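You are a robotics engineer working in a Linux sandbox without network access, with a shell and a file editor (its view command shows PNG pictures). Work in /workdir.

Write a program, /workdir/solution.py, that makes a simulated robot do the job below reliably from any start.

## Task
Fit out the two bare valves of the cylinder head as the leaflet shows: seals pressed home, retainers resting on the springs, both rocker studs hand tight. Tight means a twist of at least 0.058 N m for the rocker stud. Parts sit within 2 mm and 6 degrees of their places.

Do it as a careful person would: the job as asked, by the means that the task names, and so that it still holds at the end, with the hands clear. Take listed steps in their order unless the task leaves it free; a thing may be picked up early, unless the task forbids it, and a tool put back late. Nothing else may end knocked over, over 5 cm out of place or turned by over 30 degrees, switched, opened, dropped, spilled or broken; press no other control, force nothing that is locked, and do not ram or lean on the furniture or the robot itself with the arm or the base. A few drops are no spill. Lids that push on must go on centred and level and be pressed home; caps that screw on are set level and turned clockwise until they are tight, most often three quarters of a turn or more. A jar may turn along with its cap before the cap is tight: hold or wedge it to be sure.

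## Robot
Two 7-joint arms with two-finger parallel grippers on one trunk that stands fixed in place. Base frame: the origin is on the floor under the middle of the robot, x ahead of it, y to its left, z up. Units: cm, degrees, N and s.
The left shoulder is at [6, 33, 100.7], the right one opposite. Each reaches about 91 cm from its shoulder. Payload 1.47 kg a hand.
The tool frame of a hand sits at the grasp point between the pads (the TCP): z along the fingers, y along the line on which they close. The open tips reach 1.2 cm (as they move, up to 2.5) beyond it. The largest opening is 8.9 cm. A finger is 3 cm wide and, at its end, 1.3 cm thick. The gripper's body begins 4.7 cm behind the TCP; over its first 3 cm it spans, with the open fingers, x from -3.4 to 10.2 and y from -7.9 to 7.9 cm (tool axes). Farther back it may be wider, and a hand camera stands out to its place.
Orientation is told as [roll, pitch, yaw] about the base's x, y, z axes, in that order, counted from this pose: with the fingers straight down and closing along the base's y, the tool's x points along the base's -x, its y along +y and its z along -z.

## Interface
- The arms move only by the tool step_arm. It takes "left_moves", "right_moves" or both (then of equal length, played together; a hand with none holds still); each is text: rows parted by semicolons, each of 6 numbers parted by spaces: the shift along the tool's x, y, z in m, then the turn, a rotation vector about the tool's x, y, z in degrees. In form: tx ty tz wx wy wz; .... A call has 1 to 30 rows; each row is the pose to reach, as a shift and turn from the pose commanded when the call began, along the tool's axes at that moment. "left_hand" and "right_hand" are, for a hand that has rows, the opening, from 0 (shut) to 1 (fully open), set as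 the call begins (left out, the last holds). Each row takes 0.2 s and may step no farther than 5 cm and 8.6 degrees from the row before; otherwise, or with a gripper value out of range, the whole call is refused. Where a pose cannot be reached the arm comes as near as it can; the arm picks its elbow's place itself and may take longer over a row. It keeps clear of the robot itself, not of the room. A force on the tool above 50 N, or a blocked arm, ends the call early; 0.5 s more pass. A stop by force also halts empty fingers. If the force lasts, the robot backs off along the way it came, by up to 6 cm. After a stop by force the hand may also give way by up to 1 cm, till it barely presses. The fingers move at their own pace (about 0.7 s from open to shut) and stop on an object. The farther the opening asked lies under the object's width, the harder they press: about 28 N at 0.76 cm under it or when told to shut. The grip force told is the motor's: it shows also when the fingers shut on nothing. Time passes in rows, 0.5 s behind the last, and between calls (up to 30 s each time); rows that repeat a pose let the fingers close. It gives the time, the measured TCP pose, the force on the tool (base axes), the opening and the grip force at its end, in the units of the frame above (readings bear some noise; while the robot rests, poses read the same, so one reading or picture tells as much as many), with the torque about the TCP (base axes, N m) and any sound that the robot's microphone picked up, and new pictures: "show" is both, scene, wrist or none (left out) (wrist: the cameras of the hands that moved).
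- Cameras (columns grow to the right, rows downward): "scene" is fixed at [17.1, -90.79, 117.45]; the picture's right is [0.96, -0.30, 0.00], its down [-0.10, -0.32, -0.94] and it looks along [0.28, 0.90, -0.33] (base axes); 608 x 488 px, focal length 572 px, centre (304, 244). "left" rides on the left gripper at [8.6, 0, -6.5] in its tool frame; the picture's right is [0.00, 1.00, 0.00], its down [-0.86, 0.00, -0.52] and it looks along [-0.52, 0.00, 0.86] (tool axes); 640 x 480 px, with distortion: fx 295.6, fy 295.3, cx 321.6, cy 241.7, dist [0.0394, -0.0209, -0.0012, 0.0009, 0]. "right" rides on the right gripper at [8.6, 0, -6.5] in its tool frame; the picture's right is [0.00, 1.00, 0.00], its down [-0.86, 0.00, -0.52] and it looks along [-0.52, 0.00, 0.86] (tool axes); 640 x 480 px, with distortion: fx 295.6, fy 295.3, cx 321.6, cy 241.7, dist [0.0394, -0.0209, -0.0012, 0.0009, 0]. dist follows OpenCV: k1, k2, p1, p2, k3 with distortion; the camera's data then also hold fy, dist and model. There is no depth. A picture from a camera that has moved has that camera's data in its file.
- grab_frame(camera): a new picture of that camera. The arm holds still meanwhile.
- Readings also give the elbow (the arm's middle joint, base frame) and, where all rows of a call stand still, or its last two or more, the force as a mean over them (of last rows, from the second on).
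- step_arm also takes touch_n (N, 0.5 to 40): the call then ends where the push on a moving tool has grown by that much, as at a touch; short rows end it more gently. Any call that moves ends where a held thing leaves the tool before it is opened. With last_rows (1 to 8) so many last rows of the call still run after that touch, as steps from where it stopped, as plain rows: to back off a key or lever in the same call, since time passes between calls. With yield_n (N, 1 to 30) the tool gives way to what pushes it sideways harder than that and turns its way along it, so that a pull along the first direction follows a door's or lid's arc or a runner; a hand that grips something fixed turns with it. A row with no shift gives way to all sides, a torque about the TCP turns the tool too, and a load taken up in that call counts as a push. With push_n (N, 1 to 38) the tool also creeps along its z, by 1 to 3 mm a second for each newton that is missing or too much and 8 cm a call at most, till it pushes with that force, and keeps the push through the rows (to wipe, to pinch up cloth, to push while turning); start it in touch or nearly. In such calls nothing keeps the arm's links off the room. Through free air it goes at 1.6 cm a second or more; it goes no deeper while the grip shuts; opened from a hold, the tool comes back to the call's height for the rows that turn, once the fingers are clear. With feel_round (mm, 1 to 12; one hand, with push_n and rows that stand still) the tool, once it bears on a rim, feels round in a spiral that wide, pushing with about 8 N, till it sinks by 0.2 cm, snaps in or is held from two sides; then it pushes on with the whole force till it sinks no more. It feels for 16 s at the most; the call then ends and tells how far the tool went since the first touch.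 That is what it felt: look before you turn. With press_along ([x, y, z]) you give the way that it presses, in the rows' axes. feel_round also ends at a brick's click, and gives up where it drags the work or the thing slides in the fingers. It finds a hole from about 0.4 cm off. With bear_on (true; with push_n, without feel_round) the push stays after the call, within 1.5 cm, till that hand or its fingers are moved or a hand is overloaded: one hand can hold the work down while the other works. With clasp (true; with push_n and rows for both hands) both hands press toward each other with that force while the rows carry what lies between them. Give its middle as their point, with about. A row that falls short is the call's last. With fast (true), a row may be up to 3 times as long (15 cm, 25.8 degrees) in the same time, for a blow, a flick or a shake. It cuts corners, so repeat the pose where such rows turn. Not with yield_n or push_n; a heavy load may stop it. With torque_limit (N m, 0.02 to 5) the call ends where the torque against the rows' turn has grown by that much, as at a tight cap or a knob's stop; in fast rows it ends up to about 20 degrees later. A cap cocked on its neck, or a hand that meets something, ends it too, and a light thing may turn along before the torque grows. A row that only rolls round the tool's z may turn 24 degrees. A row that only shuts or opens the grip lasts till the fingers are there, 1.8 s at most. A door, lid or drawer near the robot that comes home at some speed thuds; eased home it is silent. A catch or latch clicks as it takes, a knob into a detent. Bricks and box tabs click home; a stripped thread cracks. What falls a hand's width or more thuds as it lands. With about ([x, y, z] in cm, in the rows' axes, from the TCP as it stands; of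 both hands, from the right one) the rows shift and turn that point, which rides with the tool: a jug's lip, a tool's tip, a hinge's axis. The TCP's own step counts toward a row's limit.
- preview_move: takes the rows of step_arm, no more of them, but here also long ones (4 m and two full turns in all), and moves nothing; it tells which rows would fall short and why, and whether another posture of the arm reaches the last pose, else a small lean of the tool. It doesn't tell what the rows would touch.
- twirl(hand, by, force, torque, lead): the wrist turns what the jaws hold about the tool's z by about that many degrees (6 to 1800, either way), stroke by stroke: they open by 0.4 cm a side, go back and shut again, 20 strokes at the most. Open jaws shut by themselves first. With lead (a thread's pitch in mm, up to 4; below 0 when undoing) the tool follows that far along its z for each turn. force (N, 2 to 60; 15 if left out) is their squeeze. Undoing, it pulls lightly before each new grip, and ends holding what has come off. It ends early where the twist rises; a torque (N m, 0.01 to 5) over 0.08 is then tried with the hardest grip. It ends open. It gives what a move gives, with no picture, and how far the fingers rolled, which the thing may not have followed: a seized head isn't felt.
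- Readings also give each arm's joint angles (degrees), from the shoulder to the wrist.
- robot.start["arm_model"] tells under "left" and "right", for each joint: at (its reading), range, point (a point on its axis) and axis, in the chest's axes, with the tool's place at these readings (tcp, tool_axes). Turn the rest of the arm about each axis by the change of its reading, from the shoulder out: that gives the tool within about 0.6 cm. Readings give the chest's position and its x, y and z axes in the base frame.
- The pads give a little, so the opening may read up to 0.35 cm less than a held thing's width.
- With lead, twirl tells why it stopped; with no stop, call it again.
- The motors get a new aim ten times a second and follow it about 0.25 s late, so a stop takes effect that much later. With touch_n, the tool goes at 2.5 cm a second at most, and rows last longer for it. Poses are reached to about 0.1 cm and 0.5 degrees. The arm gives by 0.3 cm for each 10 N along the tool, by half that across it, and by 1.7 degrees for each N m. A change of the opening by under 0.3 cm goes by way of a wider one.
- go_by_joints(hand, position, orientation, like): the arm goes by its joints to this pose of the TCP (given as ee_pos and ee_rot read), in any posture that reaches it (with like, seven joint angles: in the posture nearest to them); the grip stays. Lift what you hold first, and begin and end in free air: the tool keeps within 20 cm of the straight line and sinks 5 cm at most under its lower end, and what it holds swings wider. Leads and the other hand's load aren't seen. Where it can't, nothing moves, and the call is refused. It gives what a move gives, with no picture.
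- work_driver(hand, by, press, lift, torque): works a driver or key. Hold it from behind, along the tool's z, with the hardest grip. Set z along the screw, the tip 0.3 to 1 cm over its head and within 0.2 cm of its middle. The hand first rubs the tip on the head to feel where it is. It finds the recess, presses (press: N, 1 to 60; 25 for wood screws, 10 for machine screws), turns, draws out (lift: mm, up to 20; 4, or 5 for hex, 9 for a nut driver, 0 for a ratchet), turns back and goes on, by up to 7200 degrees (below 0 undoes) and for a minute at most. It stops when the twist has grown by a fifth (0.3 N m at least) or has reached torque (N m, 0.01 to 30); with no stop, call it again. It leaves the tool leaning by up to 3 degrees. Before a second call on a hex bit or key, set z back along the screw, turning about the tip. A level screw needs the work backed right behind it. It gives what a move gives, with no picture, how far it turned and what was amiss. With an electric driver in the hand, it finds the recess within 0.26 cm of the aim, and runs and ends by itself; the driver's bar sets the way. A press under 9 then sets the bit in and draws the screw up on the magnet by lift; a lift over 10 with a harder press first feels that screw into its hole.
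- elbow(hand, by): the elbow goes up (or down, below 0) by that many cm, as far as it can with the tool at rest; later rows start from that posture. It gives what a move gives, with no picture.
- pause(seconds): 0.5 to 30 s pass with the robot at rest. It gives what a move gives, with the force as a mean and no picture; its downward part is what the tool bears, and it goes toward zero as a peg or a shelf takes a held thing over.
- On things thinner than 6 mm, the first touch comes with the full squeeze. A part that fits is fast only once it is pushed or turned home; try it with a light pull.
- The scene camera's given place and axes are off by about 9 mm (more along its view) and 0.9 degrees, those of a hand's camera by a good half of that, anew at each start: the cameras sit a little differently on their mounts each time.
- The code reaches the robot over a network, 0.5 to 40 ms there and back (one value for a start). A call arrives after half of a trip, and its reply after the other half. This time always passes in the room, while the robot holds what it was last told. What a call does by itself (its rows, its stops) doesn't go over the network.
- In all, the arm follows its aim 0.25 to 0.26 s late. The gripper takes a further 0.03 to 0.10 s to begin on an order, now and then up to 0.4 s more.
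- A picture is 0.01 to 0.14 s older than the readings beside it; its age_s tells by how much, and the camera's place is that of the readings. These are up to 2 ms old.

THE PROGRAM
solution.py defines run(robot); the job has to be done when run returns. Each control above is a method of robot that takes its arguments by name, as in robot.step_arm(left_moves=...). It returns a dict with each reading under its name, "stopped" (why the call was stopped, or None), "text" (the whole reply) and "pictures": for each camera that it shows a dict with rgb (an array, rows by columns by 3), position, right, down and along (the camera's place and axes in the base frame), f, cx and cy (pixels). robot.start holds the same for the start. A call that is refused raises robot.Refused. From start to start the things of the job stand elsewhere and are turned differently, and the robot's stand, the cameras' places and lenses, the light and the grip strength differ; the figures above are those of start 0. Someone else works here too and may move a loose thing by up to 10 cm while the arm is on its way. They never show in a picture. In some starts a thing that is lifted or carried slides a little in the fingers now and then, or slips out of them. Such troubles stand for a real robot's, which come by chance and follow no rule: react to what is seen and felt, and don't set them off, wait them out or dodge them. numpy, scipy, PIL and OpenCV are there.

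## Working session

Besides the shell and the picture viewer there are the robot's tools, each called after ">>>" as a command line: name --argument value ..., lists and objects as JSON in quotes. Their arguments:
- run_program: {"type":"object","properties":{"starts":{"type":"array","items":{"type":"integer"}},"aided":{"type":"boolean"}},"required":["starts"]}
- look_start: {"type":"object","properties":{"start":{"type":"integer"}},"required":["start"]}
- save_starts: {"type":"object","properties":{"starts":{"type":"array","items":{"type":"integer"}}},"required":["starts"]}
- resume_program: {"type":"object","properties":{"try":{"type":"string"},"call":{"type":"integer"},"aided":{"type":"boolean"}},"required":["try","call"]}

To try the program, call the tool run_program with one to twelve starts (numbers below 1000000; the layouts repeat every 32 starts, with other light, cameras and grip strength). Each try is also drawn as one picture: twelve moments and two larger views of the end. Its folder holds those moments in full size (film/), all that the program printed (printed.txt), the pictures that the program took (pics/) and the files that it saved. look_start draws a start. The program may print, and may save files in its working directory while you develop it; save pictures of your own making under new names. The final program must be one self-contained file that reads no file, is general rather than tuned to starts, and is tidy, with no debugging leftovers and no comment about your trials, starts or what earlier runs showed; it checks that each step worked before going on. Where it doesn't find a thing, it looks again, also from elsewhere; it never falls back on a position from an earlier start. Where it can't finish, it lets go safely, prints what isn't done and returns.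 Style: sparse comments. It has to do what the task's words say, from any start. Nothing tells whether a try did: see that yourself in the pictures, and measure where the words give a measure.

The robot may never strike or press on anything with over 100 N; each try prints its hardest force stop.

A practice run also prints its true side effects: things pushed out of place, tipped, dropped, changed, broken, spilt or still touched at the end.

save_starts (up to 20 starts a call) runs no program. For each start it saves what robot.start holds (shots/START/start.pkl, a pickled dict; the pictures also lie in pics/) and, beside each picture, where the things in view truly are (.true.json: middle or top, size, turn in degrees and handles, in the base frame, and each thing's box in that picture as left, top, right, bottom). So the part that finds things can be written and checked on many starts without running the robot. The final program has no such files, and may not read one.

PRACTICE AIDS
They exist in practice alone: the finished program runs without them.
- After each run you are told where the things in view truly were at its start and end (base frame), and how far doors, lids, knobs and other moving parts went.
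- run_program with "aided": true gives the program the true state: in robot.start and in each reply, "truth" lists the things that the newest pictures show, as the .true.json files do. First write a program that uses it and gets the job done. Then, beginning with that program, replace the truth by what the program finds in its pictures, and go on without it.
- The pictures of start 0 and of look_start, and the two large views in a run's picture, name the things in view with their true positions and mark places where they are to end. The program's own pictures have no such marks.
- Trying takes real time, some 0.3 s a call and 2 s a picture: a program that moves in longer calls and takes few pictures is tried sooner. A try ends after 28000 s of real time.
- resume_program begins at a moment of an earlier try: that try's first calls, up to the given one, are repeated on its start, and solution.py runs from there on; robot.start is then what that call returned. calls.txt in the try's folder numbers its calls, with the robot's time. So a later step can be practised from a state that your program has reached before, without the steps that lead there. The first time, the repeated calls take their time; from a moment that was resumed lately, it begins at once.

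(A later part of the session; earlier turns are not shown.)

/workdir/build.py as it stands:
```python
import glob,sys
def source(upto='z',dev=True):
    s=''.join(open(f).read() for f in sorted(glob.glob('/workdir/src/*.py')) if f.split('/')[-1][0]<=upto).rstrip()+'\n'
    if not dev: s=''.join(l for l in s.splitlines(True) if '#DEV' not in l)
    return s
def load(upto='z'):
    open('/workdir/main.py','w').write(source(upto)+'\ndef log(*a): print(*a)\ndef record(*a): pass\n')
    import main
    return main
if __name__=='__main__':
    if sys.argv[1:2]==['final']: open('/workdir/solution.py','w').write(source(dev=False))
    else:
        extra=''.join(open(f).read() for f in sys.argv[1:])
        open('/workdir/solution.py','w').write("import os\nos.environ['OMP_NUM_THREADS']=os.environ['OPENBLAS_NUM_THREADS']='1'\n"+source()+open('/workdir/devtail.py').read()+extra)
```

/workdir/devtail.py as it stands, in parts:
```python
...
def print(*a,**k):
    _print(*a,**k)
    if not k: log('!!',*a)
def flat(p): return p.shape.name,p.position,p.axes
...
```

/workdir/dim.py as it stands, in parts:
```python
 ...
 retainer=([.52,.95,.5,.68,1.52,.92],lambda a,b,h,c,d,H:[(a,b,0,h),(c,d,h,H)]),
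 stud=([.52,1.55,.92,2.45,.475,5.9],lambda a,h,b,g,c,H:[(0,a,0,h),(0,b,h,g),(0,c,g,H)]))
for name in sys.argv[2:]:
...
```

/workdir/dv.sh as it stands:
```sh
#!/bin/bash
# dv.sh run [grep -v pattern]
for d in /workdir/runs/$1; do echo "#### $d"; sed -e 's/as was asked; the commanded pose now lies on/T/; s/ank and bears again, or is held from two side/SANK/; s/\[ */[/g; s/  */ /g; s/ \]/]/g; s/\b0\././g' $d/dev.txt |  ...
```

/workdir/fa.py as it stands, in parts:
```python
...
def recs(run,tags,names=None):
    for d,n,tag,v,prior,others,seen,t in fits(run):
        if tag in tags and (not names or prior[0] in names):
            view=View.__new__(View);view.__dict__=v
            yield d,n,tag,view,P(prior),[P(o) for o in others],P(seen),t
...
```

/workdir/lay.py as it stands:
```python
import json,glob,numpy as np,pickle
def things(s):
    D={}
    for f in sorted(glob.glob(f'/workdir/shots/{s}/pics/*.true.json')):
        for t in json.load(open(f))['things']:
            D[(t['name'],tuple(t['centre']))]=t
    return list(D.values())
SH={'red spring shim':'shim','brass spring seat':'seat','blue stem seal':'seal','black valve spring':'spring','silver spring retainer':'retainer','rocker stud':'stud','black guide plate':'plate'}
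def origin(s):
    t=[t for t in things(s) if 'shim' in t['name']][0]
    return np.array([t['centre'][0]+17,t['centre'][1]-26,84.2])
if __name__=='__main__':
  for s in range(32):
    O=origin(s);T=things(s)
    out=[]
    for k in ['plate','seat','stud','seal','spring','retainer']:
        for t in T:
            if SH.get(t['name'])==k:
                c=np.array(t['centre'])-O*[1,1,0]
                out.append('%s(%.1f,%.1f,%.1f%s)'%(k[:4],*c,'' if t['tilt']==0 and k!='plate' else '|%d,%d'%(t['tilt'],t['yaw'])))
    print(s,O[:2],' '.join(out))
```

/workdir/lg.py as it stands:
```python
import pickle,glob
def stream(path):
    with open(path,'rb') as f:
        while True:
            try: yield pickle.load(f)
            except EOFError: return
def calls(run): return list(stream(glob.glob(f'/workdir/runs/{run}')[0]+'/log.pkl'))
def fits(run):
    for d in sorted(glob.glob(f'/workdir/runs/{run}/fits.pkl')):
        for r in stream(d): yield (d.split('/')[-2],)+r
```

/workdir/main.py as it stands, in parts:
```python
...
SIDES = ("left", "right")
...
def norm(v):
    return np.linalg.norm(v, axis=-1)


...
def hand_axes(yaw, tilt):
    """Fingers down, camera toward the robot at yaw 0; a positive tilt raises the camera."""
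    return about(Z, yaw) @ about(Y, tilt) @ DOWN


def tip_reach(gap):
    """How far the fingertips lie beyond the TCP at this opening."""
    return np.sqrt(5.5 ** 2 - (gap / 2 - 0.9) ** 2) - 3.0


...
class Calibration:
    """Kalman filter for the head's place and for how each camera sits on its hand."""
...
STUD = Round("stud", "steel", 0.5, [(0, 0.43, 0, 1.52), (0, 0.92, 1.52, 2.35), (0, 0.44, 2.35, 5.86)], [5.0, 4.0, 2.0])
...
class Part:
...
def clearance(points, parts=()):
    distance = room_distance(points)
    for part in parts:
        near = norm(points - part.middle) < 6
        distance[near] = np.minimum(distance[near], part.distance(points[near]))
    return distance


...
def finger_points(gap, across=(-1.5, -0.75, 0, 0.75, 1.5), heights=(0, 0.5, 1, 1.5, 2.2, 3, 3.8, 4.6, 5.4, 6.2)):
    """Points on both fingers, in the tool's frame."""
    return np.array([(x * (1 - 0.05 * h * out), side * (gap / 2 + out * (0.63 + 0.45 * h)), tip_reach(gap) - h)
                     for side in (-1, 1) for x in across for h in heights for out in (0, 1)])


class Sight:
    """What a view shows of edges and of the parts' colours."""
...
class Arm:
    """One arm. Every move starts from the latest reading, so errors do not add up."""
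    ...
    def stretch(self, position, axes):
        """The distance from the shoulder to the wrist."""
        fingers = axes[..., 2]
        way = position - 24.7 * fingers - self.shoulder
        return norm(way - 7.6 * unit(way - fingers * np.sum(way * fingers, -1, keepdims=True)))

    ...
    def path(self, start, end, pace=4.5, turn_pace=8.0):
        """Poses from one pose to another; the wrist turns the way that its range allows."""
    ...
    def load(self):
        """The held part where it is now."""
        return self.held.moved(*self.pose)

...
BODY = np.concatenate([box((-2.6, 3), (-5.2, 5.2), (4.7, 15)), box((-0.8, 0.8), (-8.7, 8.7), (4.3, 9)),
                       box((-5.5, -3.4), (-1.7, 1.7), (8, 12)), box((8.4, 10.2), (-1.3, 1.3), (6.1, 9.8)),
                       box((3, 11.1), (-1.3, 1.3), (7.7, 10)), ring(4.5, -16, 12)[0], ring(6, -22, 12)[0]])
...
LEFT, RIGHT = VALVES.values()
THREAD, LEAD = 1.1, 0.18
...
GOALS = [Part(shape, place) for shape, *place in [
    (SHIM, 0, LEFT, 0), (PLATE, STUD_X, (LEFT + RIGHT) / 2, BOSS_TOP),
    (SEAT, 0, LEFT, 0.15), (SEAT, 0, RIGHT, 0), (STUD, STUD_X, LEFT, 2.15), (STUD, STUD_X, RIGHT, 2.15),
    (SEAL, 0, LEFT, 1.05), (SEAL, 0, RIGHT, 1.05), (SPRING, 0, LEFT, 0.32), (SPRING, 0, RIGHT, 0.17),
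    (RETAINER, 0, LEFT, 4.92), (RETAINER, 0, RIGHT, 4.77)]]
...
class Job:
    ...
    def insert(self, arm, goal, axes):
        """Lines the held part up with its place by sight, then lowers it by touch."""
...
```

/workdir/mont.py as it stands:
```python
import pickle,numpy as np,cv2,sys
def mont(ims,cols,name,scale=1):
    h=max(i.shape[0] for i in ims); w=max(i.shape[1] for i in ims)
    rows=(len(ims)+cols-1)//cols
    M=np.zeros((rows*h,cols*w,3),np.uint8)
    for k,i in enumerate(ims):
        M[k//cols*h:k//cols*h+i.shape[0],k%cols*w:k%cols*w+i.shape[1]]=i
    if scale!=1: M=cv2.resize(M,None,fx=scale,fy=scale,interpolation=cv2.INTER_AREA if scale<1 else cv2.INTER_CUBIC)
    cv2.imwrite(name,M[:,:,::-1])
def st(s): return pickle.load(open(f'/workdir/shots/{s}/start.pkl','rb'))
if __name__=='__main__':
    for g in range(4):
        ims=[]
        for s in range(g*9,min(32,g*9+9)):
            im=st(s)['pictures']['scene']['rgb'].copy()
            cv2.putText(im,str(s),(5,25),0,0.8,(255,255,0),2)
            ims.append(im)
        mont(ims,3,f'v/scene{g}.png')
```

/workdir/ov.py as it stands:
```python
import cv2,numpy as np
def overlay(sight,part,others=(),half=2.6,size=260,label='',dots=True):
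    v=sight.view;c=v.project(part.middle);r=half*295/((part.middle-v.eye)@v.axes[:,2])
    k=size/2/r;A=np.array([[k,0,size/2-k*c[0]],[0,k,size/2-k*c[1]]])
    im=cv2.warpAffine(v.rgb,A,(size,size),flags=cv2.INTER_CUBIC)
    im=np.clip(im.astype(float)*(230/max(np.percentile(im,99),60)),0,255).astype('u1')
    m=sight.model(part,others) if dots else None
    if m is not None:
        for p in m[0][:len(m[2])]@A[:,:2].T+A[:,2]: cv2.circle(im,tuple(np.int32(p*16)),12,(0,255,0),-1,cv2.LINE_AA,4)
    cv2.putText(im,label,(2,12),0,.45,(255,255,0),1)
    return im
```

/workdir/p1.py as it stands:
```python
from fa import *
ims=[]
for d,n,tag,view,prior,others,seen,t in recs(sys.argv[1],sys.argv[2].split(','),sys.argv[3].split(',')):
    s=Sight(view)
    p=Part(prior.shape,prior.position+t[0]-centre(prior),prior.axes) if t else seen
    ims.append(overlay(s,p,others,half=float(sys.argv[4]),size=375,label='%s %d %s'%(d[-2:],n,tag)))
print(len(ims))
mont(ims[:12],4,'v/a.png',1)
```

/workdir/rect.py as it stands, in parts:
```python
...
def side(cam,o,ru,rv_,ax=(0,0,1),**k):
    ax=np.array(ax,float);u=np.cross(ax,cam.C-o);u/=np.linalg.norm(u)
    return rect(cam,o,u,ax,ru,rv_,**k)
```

```bash
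cd /workdir
cat t10.py | head -40; cat > hx.py <<'EOF'
import build;build.load()
from main import *
import pickle,json,glob
np.set_printoptions(linewidth=170,suppress=True)
class R: pass
def setup(k):
    r=R();r.start=pickle.load(open('shots/%d/start.pkl'%k,'rb'))
    T=[t for f in glob.glob('shots/%d/**/*.true.json'%k,recursive=True) for t in (lambda j:j if isinstance(j,list) else j.get('things',[]))(json.load(open(f)))]
    s=[t for t in T if 'shim' in t['name']][0]['centre']
    cal=Calibration(np.array([s[0]+17,s[1]-26,84.2,0]),[])
    return r,cal,[Arm(r,s,cal) for s in SIDES],T
if __name__=='__main__':
    seen=set()
    for k in range(32):
        try: r,cal,arms,T=setup(k)
        except Exception as e: print(k,e);continue
        print(k,cal.state[:2].round(1),[round(min(norm((a.shoulder-[4.6,y,0])[:2]) for a in arms),1) for y in (LEFT,RIGHT)],end=' | ')
EOF
python3 hx.py
```

```text
import build;build.load()
from main import *
from lay import things,origin,SH
import pickle,sys,time,os,types
SHP=dict(shim=SHIM,plate=PLATE,seat=SEAT,stud=STUD,seal=SEAL,spring=SPRING,retainer=RETAINER)
def parts(s):
    if os.path.exists(f'v/det{s}.pkl') and len(d:=pickle.load(open(f'v/det{s}.pkl','rb')))==12:
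        return [Part(SHP[n.split()[-1]],a,b) for n,a,b in d]
    out=[]
    for t in things(s):
        if t['name'] in SH:
            sh=SHP[SH[t['name']]];c=np.array(t['centre'])-origin(s)
            if sh is PLATE: ax=about(Z,t['yaw']+90);out.append(Part(sh,c-ax@[1.1,0,.6],ax));continue
            h=0 if t['tilt']>50 and c[0]>-17 else 180 if t['tilt']>50 else 90
            if s==26 and sh is SEAL: h=20
            if sh.height<1 and t['tilt']: h=-90 if min(PEGS,key=lambda y:abs(y-c[1]))>c[1] else 90
            out.append(Part.around(sh,c+[0,0,.03],about(Z,h)@about(Y,t['tilt'])))
    return out
def goals():
    L,R=VALVES.values();G=[(SHIM,0,L,0),(PLATE,STUD_X,(L+R)/2,BOSS_TOP),(SEAT,0,L,.15),(SEAT,0,R,0),(STUD,STUD_X,L,2.15),(STUD,STUD_X,R,2.15)]
    G+=[(sh,0,y,z+.15*(y==L and sh is not SEAL)) for sh,z in((SEAL,1.13),(SPRING,.17),(RETAINER,4.77)) for y in (L,R)]
    return [Part(g[0],g[1:]) for g in G]
def desc(c):
    g=c.grip;tilt=g.tilt;tip=g.position+g.axes[:,2]*tip_reach(g.width)
    a=g.pose(c.part,c.pick.spin);b=g.pose(c.target.part,c.place.spin)
    return '%s%s b%d e%.1f/%.1f c%.1f(%.1f,%.1f,%.1f) t%d'%(c.part.shape.name[:4],c.arm.side[0].upper(),tilt,tip[2],tip[0],c.cost,g.cost,c.pick.cost,c.place.cost,angle(a[1][:,2],-Z))
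if __name__=='__main__':
  for s in map(int,sys.argv[1:]):
    st=pickle.load(open(f'shots/{s}/start.pkl','rb'));V=[View(st,k) for k in SIDES];st['arm_model']=pickle.load(open('runs/011_start1/arm_model.pkl','rb'))
    cal=Calibration(np.r_[origin(s),0],V);rb=types.SimpleNamespace(start=st)
    arms=[Arm(rb,k,cal) for k in SIDES];loose=parts(s);fitted=[];out=[];t0=time.time()
    for goal in goals():
        sh=goal.shape;T=[Target(goal,sh.drop,0,True)]+[Target(Part(SEAL,goal.position+Z*3),0,2.5,True)]*(sh is SEAL)
        for k in range(5):
            c=None
            for p in sorted([p for p in loose if p.shape is sh],key=lambda p:(p.position[2]<0,p.lean>35)):
                t1=time.time()
                if c:=Planner(arms,[q for q in loose+fitted if q is not p]).route(p,T):break
            if not c: out.append('NONE '+sh.name);break
            loose.remove(p)
0 'arm_model'
1 'arm_model'
2 'arm_model'
3 'arm_model'
4 'arm_model'
5 'arm_model'
6 'arm_model'
7 'arm_model'
8 'arm_model'
9 'arm_model'
10 'arm_model'
11 'arm_model'
12 'arm_model'
13 'arm_model'
14 'arm_model'
15 'arm_model'
16 'arm_model'
17 'arm_model'
18 'arm_model'
19 'arm_model'
20 'arm_model'
21 'arm_model'
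22 'arm_model'
23 'arm_model'
24 'arm_model'
25 'arm_model'
26 'arm_model'
27 'arm_model'
28 'arm_model'
29 'arm_model'
30 'arm_model'
31 'arm_model'
```

```bash
cd /workdir && cat > hx.py <<'EOF'
import build;build.load()
from main import *
from lay import things,origin,SH
import pickle,types,sys
np.set_printoptions(linewidth=170,suppress=True)
def setup(k):
    st=pickle.load(open(f'shots/{k}/start.pkl','rb'));st['arm_model']=pickle.load(open('runs/011_start1/arm_model.pkl','rb'))
    cal=Calibration(np.r_[origin(k),0],[]);rb=types.SimpleNamespace(start=st)
    return cal,[Arm(rb,s,cal) for s in SIDES]
if __name__=='__main__':
    for k in range(32):
        cal,arms=setup(k)
        print(k,cal.state[:2].round(1),[float(round(min(norm((a.shoulder-[4.6,y,0])[:2]) for a in arms),1)) for y in (LEFT,RIGHT)],end=' | ')
    fitted=[Part(g.shape,g.position-THREAD*Z*(g.shape is STUD)) for g in GOALS[:6]]
    print()
    for stud in fitted[4:]:
      for tilt in (0,6,12,18,25):
        out=[]
        for e in (.2,.35,.5):
          for h in (.2,.35,.5,.6):
            yaws=np.arange(240,119,-2.5);axes=np.array([hand_axes(y,tilt) for y in yaws]);flat=np.array([hand_axes(y,0) for y in yaws])
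            corner=stud.position+Z*(1.45+h)+flat[:,:,0]*e
            def room(gap):
                pos=corner-1.5*axes[:,:,0]-axes[:,:,2]*tip_reach(1.85)
                pts=np.r_[finger_points(gap,np.linspace(-1.5,1.5,13),np.r_[0:1.6:.25,2.2:6.3:.8]),BODY]
                return clearance(pos[:,None]+pts@axes.swapaxes(1,2),[p for p in fitted if p is not stud]).min(1)
            ok=yaws[np.minimum(room(1.96),room(1.7))>.1]
            out.append('%s'%((int(ok.max()-180),int(ok.min()-180)),) if len(ok) else '-')
          out.append('|')
        print(tilt,*out)
EOF
python3 hx.py
```

```text
0 [ 50.5 -14. ] [56.0, 53.9] | 1 [50.5  6. ] [52.7, 54.6] | 2 [60.5 -4. ] [65.9, 67.3] | 3 [60.5  1. ] [63.8, 65.7] | 4 [65.5 -4. ] [70.4, 71.8] | 5 [60.5  6. ] [62.0, 63.7] | 6 [ 65.5 -14. ] [69.5, 67.8] | 7 [55.5  6. ] [57.4, 59.2] | 8 [55.5 -4. ] [61.4, 62.9] | 9 [55.5 -9. ] [62.9, 60.6] | 10 [ 70.5 -14. ] [74.2, 72.6] | 11 [55.5 -9. ] [62.8, 60.6] | 12 [55.5  1. ] [59.1, 61.2] | 13 [65.5 -9. ] [71.6, 69.6] | 14 [70.5 -9. ] [76.2, 74.3] | 15 [55.5 -9. ] [62.9, 60.7] | 16 [70.5 -9. ] [76.1, 74.2] | 17 [55.5 -9. ] [62.8, 60.6] | 18 [70.5 -4. ] [75.0, 76.2] | 19 [70.5 -9. ] [76.2, 74.4] | 20 [65.5 -9. ] [71.6, 69.6] | 21 [ 60.5 -14. ] [64.8, 63.0] | 22 [50.5  1. ] [54.8, 57.0] | 23 [65.5  6. ] [66.8, 68.3] | 24 [60.5  6. ] [62.0, 63.6] | 25 [ 70.5 -14. ] [74.1, 72.5] | 26 [ 60.5 -14. ] [65.0, 63.2] | 27 [70.5  1. ] [73.1, 74.8] | 28 [55.5 -4. ] [61.3, 62.9] | 29 [55.5 -9. ] [62.8, 60.5] | 30 [70.5 -4. ] [74.9, 76.2] | 31 [50.5 -9. ] [58.7, 56.2] | 
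0 (25, -40) (27, -40) (27, -40) (27, -40) | (22, -35) (22, -35) (22, -35) (22, -35) | (17, -30) (17, -30) (17, -30) (17, -30) |
6 (-35, -40) (27, -40) (30, -40) (30, -40) | - (22, -35) (22, -35) (22, -35) | - (17, -30) (17, -30) (17, -30) |
12 - (-15, -35) (17, -40) (27, -40) | - (-25, -35) (12, -35) (25, -35) | - - (10, -30) (17, -30) |
18 - - (0, -32) (7, -32) | - - (-20, -35) (2, -35) | - - (-30, -30) (-2, -30) |
25 - - - (-25, -30) | - - - - | - - - - |
0 (40, -25) (40, -27) (40, -27) (40, -27) | (35, -22) (35, -22) (35, -22) (35, -22) | (30, -17) (30, -17) (30, -17) (30, -17) |
6 (40, 35) (40, -27) (40, -30) (40, -30) | - (35, -22) (35, -22) (35, -22) | - (30, -17) (30, -17) (30, -17) |
12 - (35, 15) (40, -17) (40, -27) | - (35, 25) (35, -12) (35, -25) | - - (30, -10) (30, -17) |
18 - - (32, 0) (32, -7) | - - (35, 20) (35, -2) | - - (30, 30) (30, 2) |
25 - - - (30, 25) | - - - - | - - - - |
```

```bash
cd /workdir && cat > hx2.py <<'EOF'
from hx import *
fitted=[Part(g.shape,g.position-THREAD*Z*(g.shape is STUD)) for g in GOALS[:6]]
for k in (4,13,10,14,18,27):
    cal,arms=setup(k)
    for stud in fitted[4:]:
      out=[]
      for arm in arms:
       for tilt in (0,4,8,12,15,18,21):
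        for e,h in ((.35,.3+tilt*.027),):
            yaws=np.arange(240,119,-2.5);axes=np.array([hand_axes(y,tilt) for y in yaws]);flat=np.array([hand_axes(y,0) for y in yaws])
            corner=stud.position+Z*(1.45+h)+flat[:,:,0]*e
            pos=corner-1.5*axes[:,:,0]-axes[:,:,2]*tip_reach(1.85)
            def room(gap):
                pts=np.r_[finger_points(gap,np.linspace(-1.5,1.5,13),np.r_[0:1.6:.25,2.2:6.3:.8]),BODY]
                return clearance(pos[:,None]+pts@axes.swapaxes(1,2),[p for p in fitted if p is not stud]).min(1)
            ok=yaws[(np.minimum(room(1.96),room(1.7))>.1)&(arm.stretch(pos,axes)<64.2)]
            if len(ok): out.append('%s%d %d..%d'%(arm.side[0],tilt,int(ok.max()-180),int(ok.min()-180)))
      print(k,*out,sep=' | ')
EOF
python3 hx2.py
```

```text
4 | l0 22..-35 | l4 22..-35 | l8 25..-35 | l12 25..-35 | l15 25..-35 | l18 17..-35 | l21 17..-32 | r8 25..-12 | r12 25..-25 | r15 25..-30 | r18 17..-35 | r21 17..-32
4 | l4 17..-22 | l8 35..-25 | l12 35..-25 | l15 35..-25 | l18 35..-17 | l21 32..-17 | r4 35..-22 | r8 35..-25 | r12 35..-25 | r15 35..-25 | r18 35..-17 | r21 32..-17
13 | l4 17..-35 | l8 25..-35 | l12 25..-35 | l15 25..-35 | l18 17..-35 | l21 17..-32 | r4 22..-35 | r8 25..-35 | r12 25..-35 | r15 25..-35 | r18 17..-35 | r21 17..-32
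13 | l8 -5..-25 | l12 17..-25 | l15 25..-25 | l18 27..-17 | l21 32..-17 | r0 35..-22 | r4 35..-22 | r8 35..-25 | r12 35..-25 | r15 35..-25 | r18 35..-17 | r21 32..-17
10 | l18 -7..-35 | l21 5..-32 | r8 25..-17 | r12 25..-32 | r15 25..-35 | r18 17..-35 | r21 17..-32
10 | r4 35..-22 | r8 35..-25 | r12 35..-25 | r15 35..-25 | r18 35..-17 | r21 32..-17
14 | l12 -10..-35 | l15 10..-35 | l18 17..-35 | l21 17..-32 | r12 25..-7 | r15 25..-20 | r18 17..-25 | r21 17..-30
14 | l18 -7..-17 | l21 5..-17 | r8 35..-15 | r12 35..-25 | r15 35..-25 | r18 35..-17 | r21 32..-17
18 | l8 2..-35 | l12 25..-35 | l15 25..-35 | l18 17..-35 | l21 17..-32 | r15 25..10 | r18 17..-5 | r21 17..-15
18 | l12 -7..-25 | l15 10..-25 | l18 20..-17 | l21 25..-17 | r12 35..-7 | r15 35..-20 | r18 35..-17 | r21 32..-17
27 | l4 7..-35 | l8 25..-35 | l12 25..-35 | l15 25..-35 | l18 17..-35 | l21 17..-32 | r21 17..15
27 | l8 5..-25 | l12 25..-25 | l15 32..-25 | l18 35..-17 | l21 32..-17 | r15 35..15 | r18 35..-2 | r21 32..-12
```

```bash
cd /workdir && python3 j7.py 017_start7 31 32 | tail -18; ./dv.sh '017_start*' | grep -A9 'plan == guide' | grep -E 'pick|low|grip'
```

```text
[[-175.0, 175.0], [-116.0, 118.0], [-175.0, 175.0], [-3.0, 181.0], [-175.0, 175.0], [-95.0, 178.0], [-175.0, 175.0]]
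31 left [ 6.3  5.4 11. ] tw 21.0 tilt 2.0 str 57.0 [15. 28.  8. 82. -3. 73. 23.] 
32 preview left hand would fall short: row 4 (row 4: the arm is stretched; short by 4.1 cm and 11.0 degrees; another posture of the arm reaches the last pose)
      [ 6.3  5.4 25. ] tw 21.0 tilt 2.0 str 63.0
      [-2.5 -6.9 25. ] tw -5.0 tilt 2.0 str 61.0
      [-11.3 -19.3  25. ] tw -30.0 tilt 1.0 str 62.0
      [-20.1 -31.6  25. ] tw -57.0 tilt 0.0 str 67.0
      [-20.1 -31.6   1.7] tw -57.0 tilt 0.0 str 59.0
      [-20.1 -31.6  -4.3] tw -57.0 tilt 0.0 str 58.0
      [-20.1 -31.6   1.7] tw -57.0 tilt 0.0 str 59.0
      [-20.1 -31.6  13.7] tw -57.0 tilt 0.0 str 62.0
      [ -7.7 -11.8  14.4] tw -47.0 tilt 0.0 str 54.0
      [ 4.7  7.9 15. ] tw -41.0 tilt 0.0 str 55.0
      [4.7 7.9 9. ] tw -41.0 tilt 0.0 str 53.0
 16 60 pick guide plate h3 s0.69 d [-.07 .02 .01] at [-17.32 -23.19 -8.54] l0.3 ERR [-.02 .01 -.14] l0
 18 64 pick off [.03 -.13 -.13] False
 19 66 grip 6.92/6.52 26.9 [-.1, -.4, .1]
 23 73 low [-.05 -.15 .69] [.1, .3, -.8] T [-. -.09 .9] l0
 24 74 low [.02 -.02 -.17] T [-.5, .2, .4] T [.1 .01 .] l0
 28 82 pick stud h3 s0.76 d [-.03 -.02 -.] at [-13.13 11.63 -11.19] l0.2 ERR [-.04 .03 .04] l0
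 17 67 pick guide plate h3 s0.86 d [-. .02 -.01] at [-17.28 -23.19 -8.44] l0.4 ERR [.02 .02 -.04] l0
 19 70 pick off [.06 .02 .05] False
 20 72 grip 6.59/6.52 21.3 [.2, -.5, -.7]
 24 80 low [.01 .06 .77] [-.3, .5, -.5] T [-. .11 .8] l1
 25 82 low [-.09 -.02 .01] T [-.8, .2, .5] T [-.1 .01 .01] l0
 29 93 pick stud h2 s0.89 d [-. -.01 .] at [-21.94 -18.94 -11.19] l0.2 ERR [-.03 -.03 .04] l0
 16 60 pick guide plate h4 s0.74 d [-.04 .03 .01] at [-17.32 -23.18 -8.43] l0.2 ERR [-.02 .02 -.04] l0
 18 63 pick off [.06 -.04 -.13] False
 19 65 grip 6.60/6.52 28.0 [-.1, .7, .2]
 24 73 low [.11 .12 .84] [.9, .4, -1.0] T [.2 .11 .9] l0
 25 74 low [.04 .1 -.06] T [-.2, .1, -.3] T [.1 .11 .01] l0
 26 75 low [.03 -.01 .26] [.1, -.2, -.7] T [.1 .01 .31] l0
```

```bash
cd /workdir && grep -h ' survey' runs/01[4-7]*/dev.txt | sed -e 's/.*\] \[/[/' -e 's/\].*/]/' | awk '{printf "%s ", $0}'; echo; python3 - <<'EOF'
from lg import *
import numpy as np
for d in sorted(glob.glob('runs/01[4-7]*/states.pkl')):
    S=list(stream(d))
    print(d[5:16],[ (round(s[1]['state'][2],2),round(s[1]['spread'][2,2]**.5,3)) for s in S[:1]+S[-1:]], (S[-1][1]['state'][:3]-S[-1][8]).round(2) if S[-1][8] is not None else '')
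EOF
```

```text
[50.5   6.   84.06] [50.48  6.01 84.14] [60.49 -3.99 84.17] [60.48 -4.   84.23] [60.48 -3.99 84.22] [60.48 -4.   84.22] [60.47 -4.   84.2 ] [60.48 -4.   84.19] [60.48 -4.   84.18] [60.48 -4.   84.19] [60.48 -4.   84.19] [55.46  6.02 84.26] [ 70.46 -14.    84.33] [ 70.48 -13.99  84.2 ] [60.48 -4.01 84.17] [55.39  5.96 84.31] [55.4   5.96 84.23] [55.4   5.96 84.21] [55.4   5.97 84.2 ] [55.4   5.97 84.21] [55.4   5.97 84.22] [55.4   5.97 84.21] [55.4   5.97 84.22] [55.4   5.97 84.22] [55.4   5.97 84.21] [55.4   5.97 84.21] [50.49  6.04 84.23] [ 70.46 -14.    84.35] [55.39  5.97 84.31] 
015_start10 [(np.float64(84.33), np.float64(0.103)), (np.float64(84.2), np.float64(0.04))] [-0.02  0.01 -0.  ]
015_start2/ [(np.float64(84.17), np.float64(0.084)), (np.float64(84.18), np.float64(0.05))] [-0.02 -0.01 -0.02]
015_start7/ [(np.float64(84.31), np.float64(0.074)), (np.float64(84.21), np.float64(0.025))] [-0.1  -0.03  0.01]
017_start1/ [(np.float64(84.23), np.float64(0.103)), (np.float64(84.23), np.float64(0.076))] [-0.01  0.03  0.03]
017_start10 [(np.float64(84.35), np.float64(0.094)), (np.float64(84.36), np.float64(0.089))] [-0.04  0.02  0.16]
017_start7/ [(np.float64(84.31), np.float64(0.074)), (np.float64(84.24), np.float64(0.057))] [-0.09 -0.04  0.04]
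```

```bash
cd /workdir && python3 - <<'EOF'
s=open('dim.py').read()
s=s.replace("stud=([.52,1.55,.92,2.45,.475,5.9],lambda a,h,b,g,c,H:[(0,a,0,h),(0,b,h,g),(0,c,g,H)]))",
"stud=([.45,1.52,.92,2.35,.43,3.6,.47,5.65,.39,5.9],lambda a,h,b,g,c,k,d,m,e,H:[(0,a,0,h),(0,b,h,g),(0,c,g,k),(0,d,k,m),(0,e,m,H)]))")
open('dim.py','w').write(s)
EOF
export OMP_NUM_THREADS=1 OPENBLAS_NUM_THREADS=1; python3 dim.py '01[57]*' stud retainer; python3 p1.py '01[57]*' pick,held,placed stud 3.3
```

```text
stud 24 [0.43 1.52 0.92 2.27 0.43 3.68 0.47 5.73 0.39 5.86] 0.368
stud 24 [0.43 1.5  0.92 2.25 0.43 3.76 0.47 5.81 0.39 5.84] 0.38
stud 24 [0.42 1.49 0.92 2.23 0.42 3.8  0.43 5.83 0.39 5.83] 0.406
retainer 4 [0.6  0.87 0.46 0.7  1.5  0.96] 0.581
retainer 4 [0.62 0.79 0.44 0.7  1.5  0.98] 0.6
retainer 4 [0.61 0.77 0.45 0.69 1.5  0.99] 0.6
25
```

```bash
cd /workdir && cat > p2.py <<'EOF'
from fa import *
ims=[]
for d,n,tag,view,prior,others,seen,t in recs(sys.argv[1],sys.argv[2].split(','),sys.argv[3].split(',')):
    s=Sight(view)
    ims.append(overlay(s,seen,others,half=float(sys.argv[4]),size=300,label='%s %d %s'%(d[-2:],n,tag),dots=len(sys.argv)>5))
print(len(ims))
mont(ims[:15],5,'v/a.png',1)
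EOF
python3 p2.py '01[57]*' pick,held,placed retainer 2.2; cp v/a.png v/b.png; python3 p2.py '017*' pick,held stud 3.2; python3 -c "
import cv2,numpy as np
a=cv2.imread('v/a.png');b=cv2.imread('v/b.png');cv2.imwrite('v/a.png',np.vstack([a,b]))"
```

```text
6
6
```

View /workdir/v/a.png

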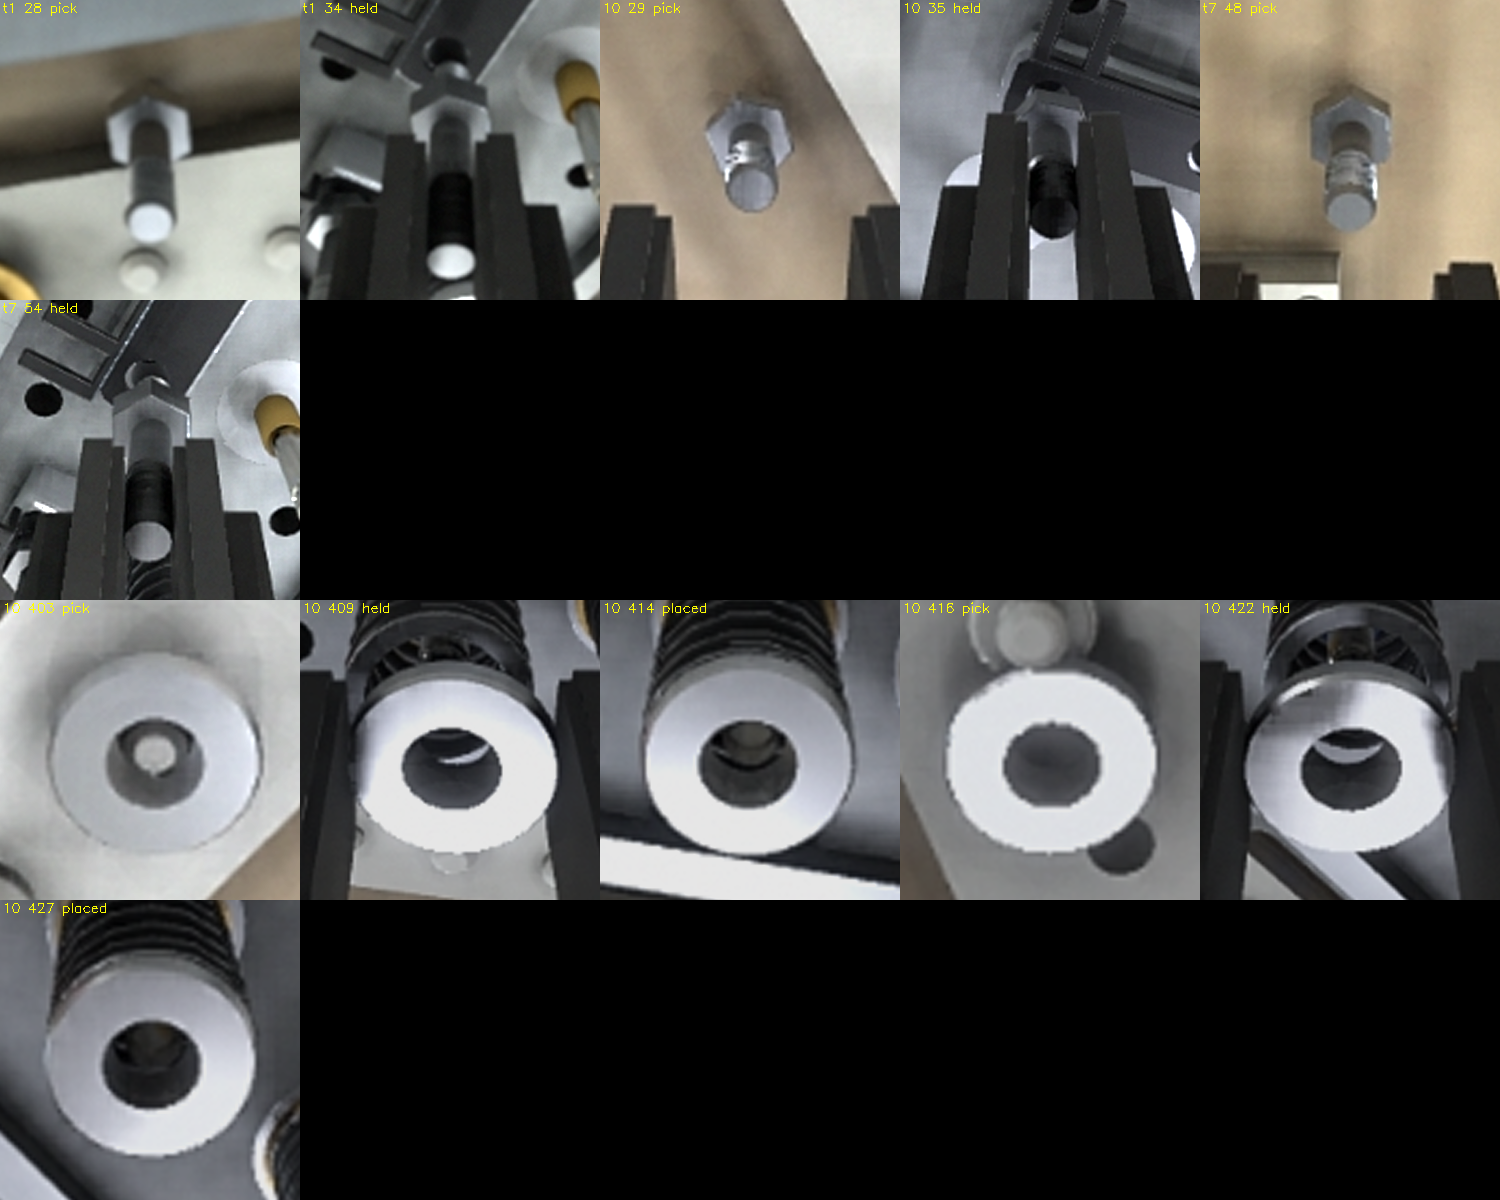

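```bash
cd /workdir && python3 - <<'EOF'
from lay import things
S={}
for s in (1,2,7,10):
    for t in things(s): S.setdefault(t['name'],set()).add((tuple(t['size']),tuple(t.get('foot_top_z',()))))
for k,v in S.items():
    if any(w in k for w in('stud','retainer','seal','seat','spring','plate')): print(k,v)
EOF
python3 - <<'EOF'
import sys;sys.path.insert(0,'/workdir')
from mont import *
ims=[]
for s in (0,5,10,14,15,26):
    im=st(s)['pictures']['scene']['rgb'].copy();cv2.putText(im,str(s),(5,25),0,0.8,(255,255,0),2);ims.append(im)
mont(ims,3,'/workdir/v/a.png',.85)
EOF
```

```text
Traceback (most recent call last):
  File "<stdin>", line 4, in <module>
KeyError: 'size'
```

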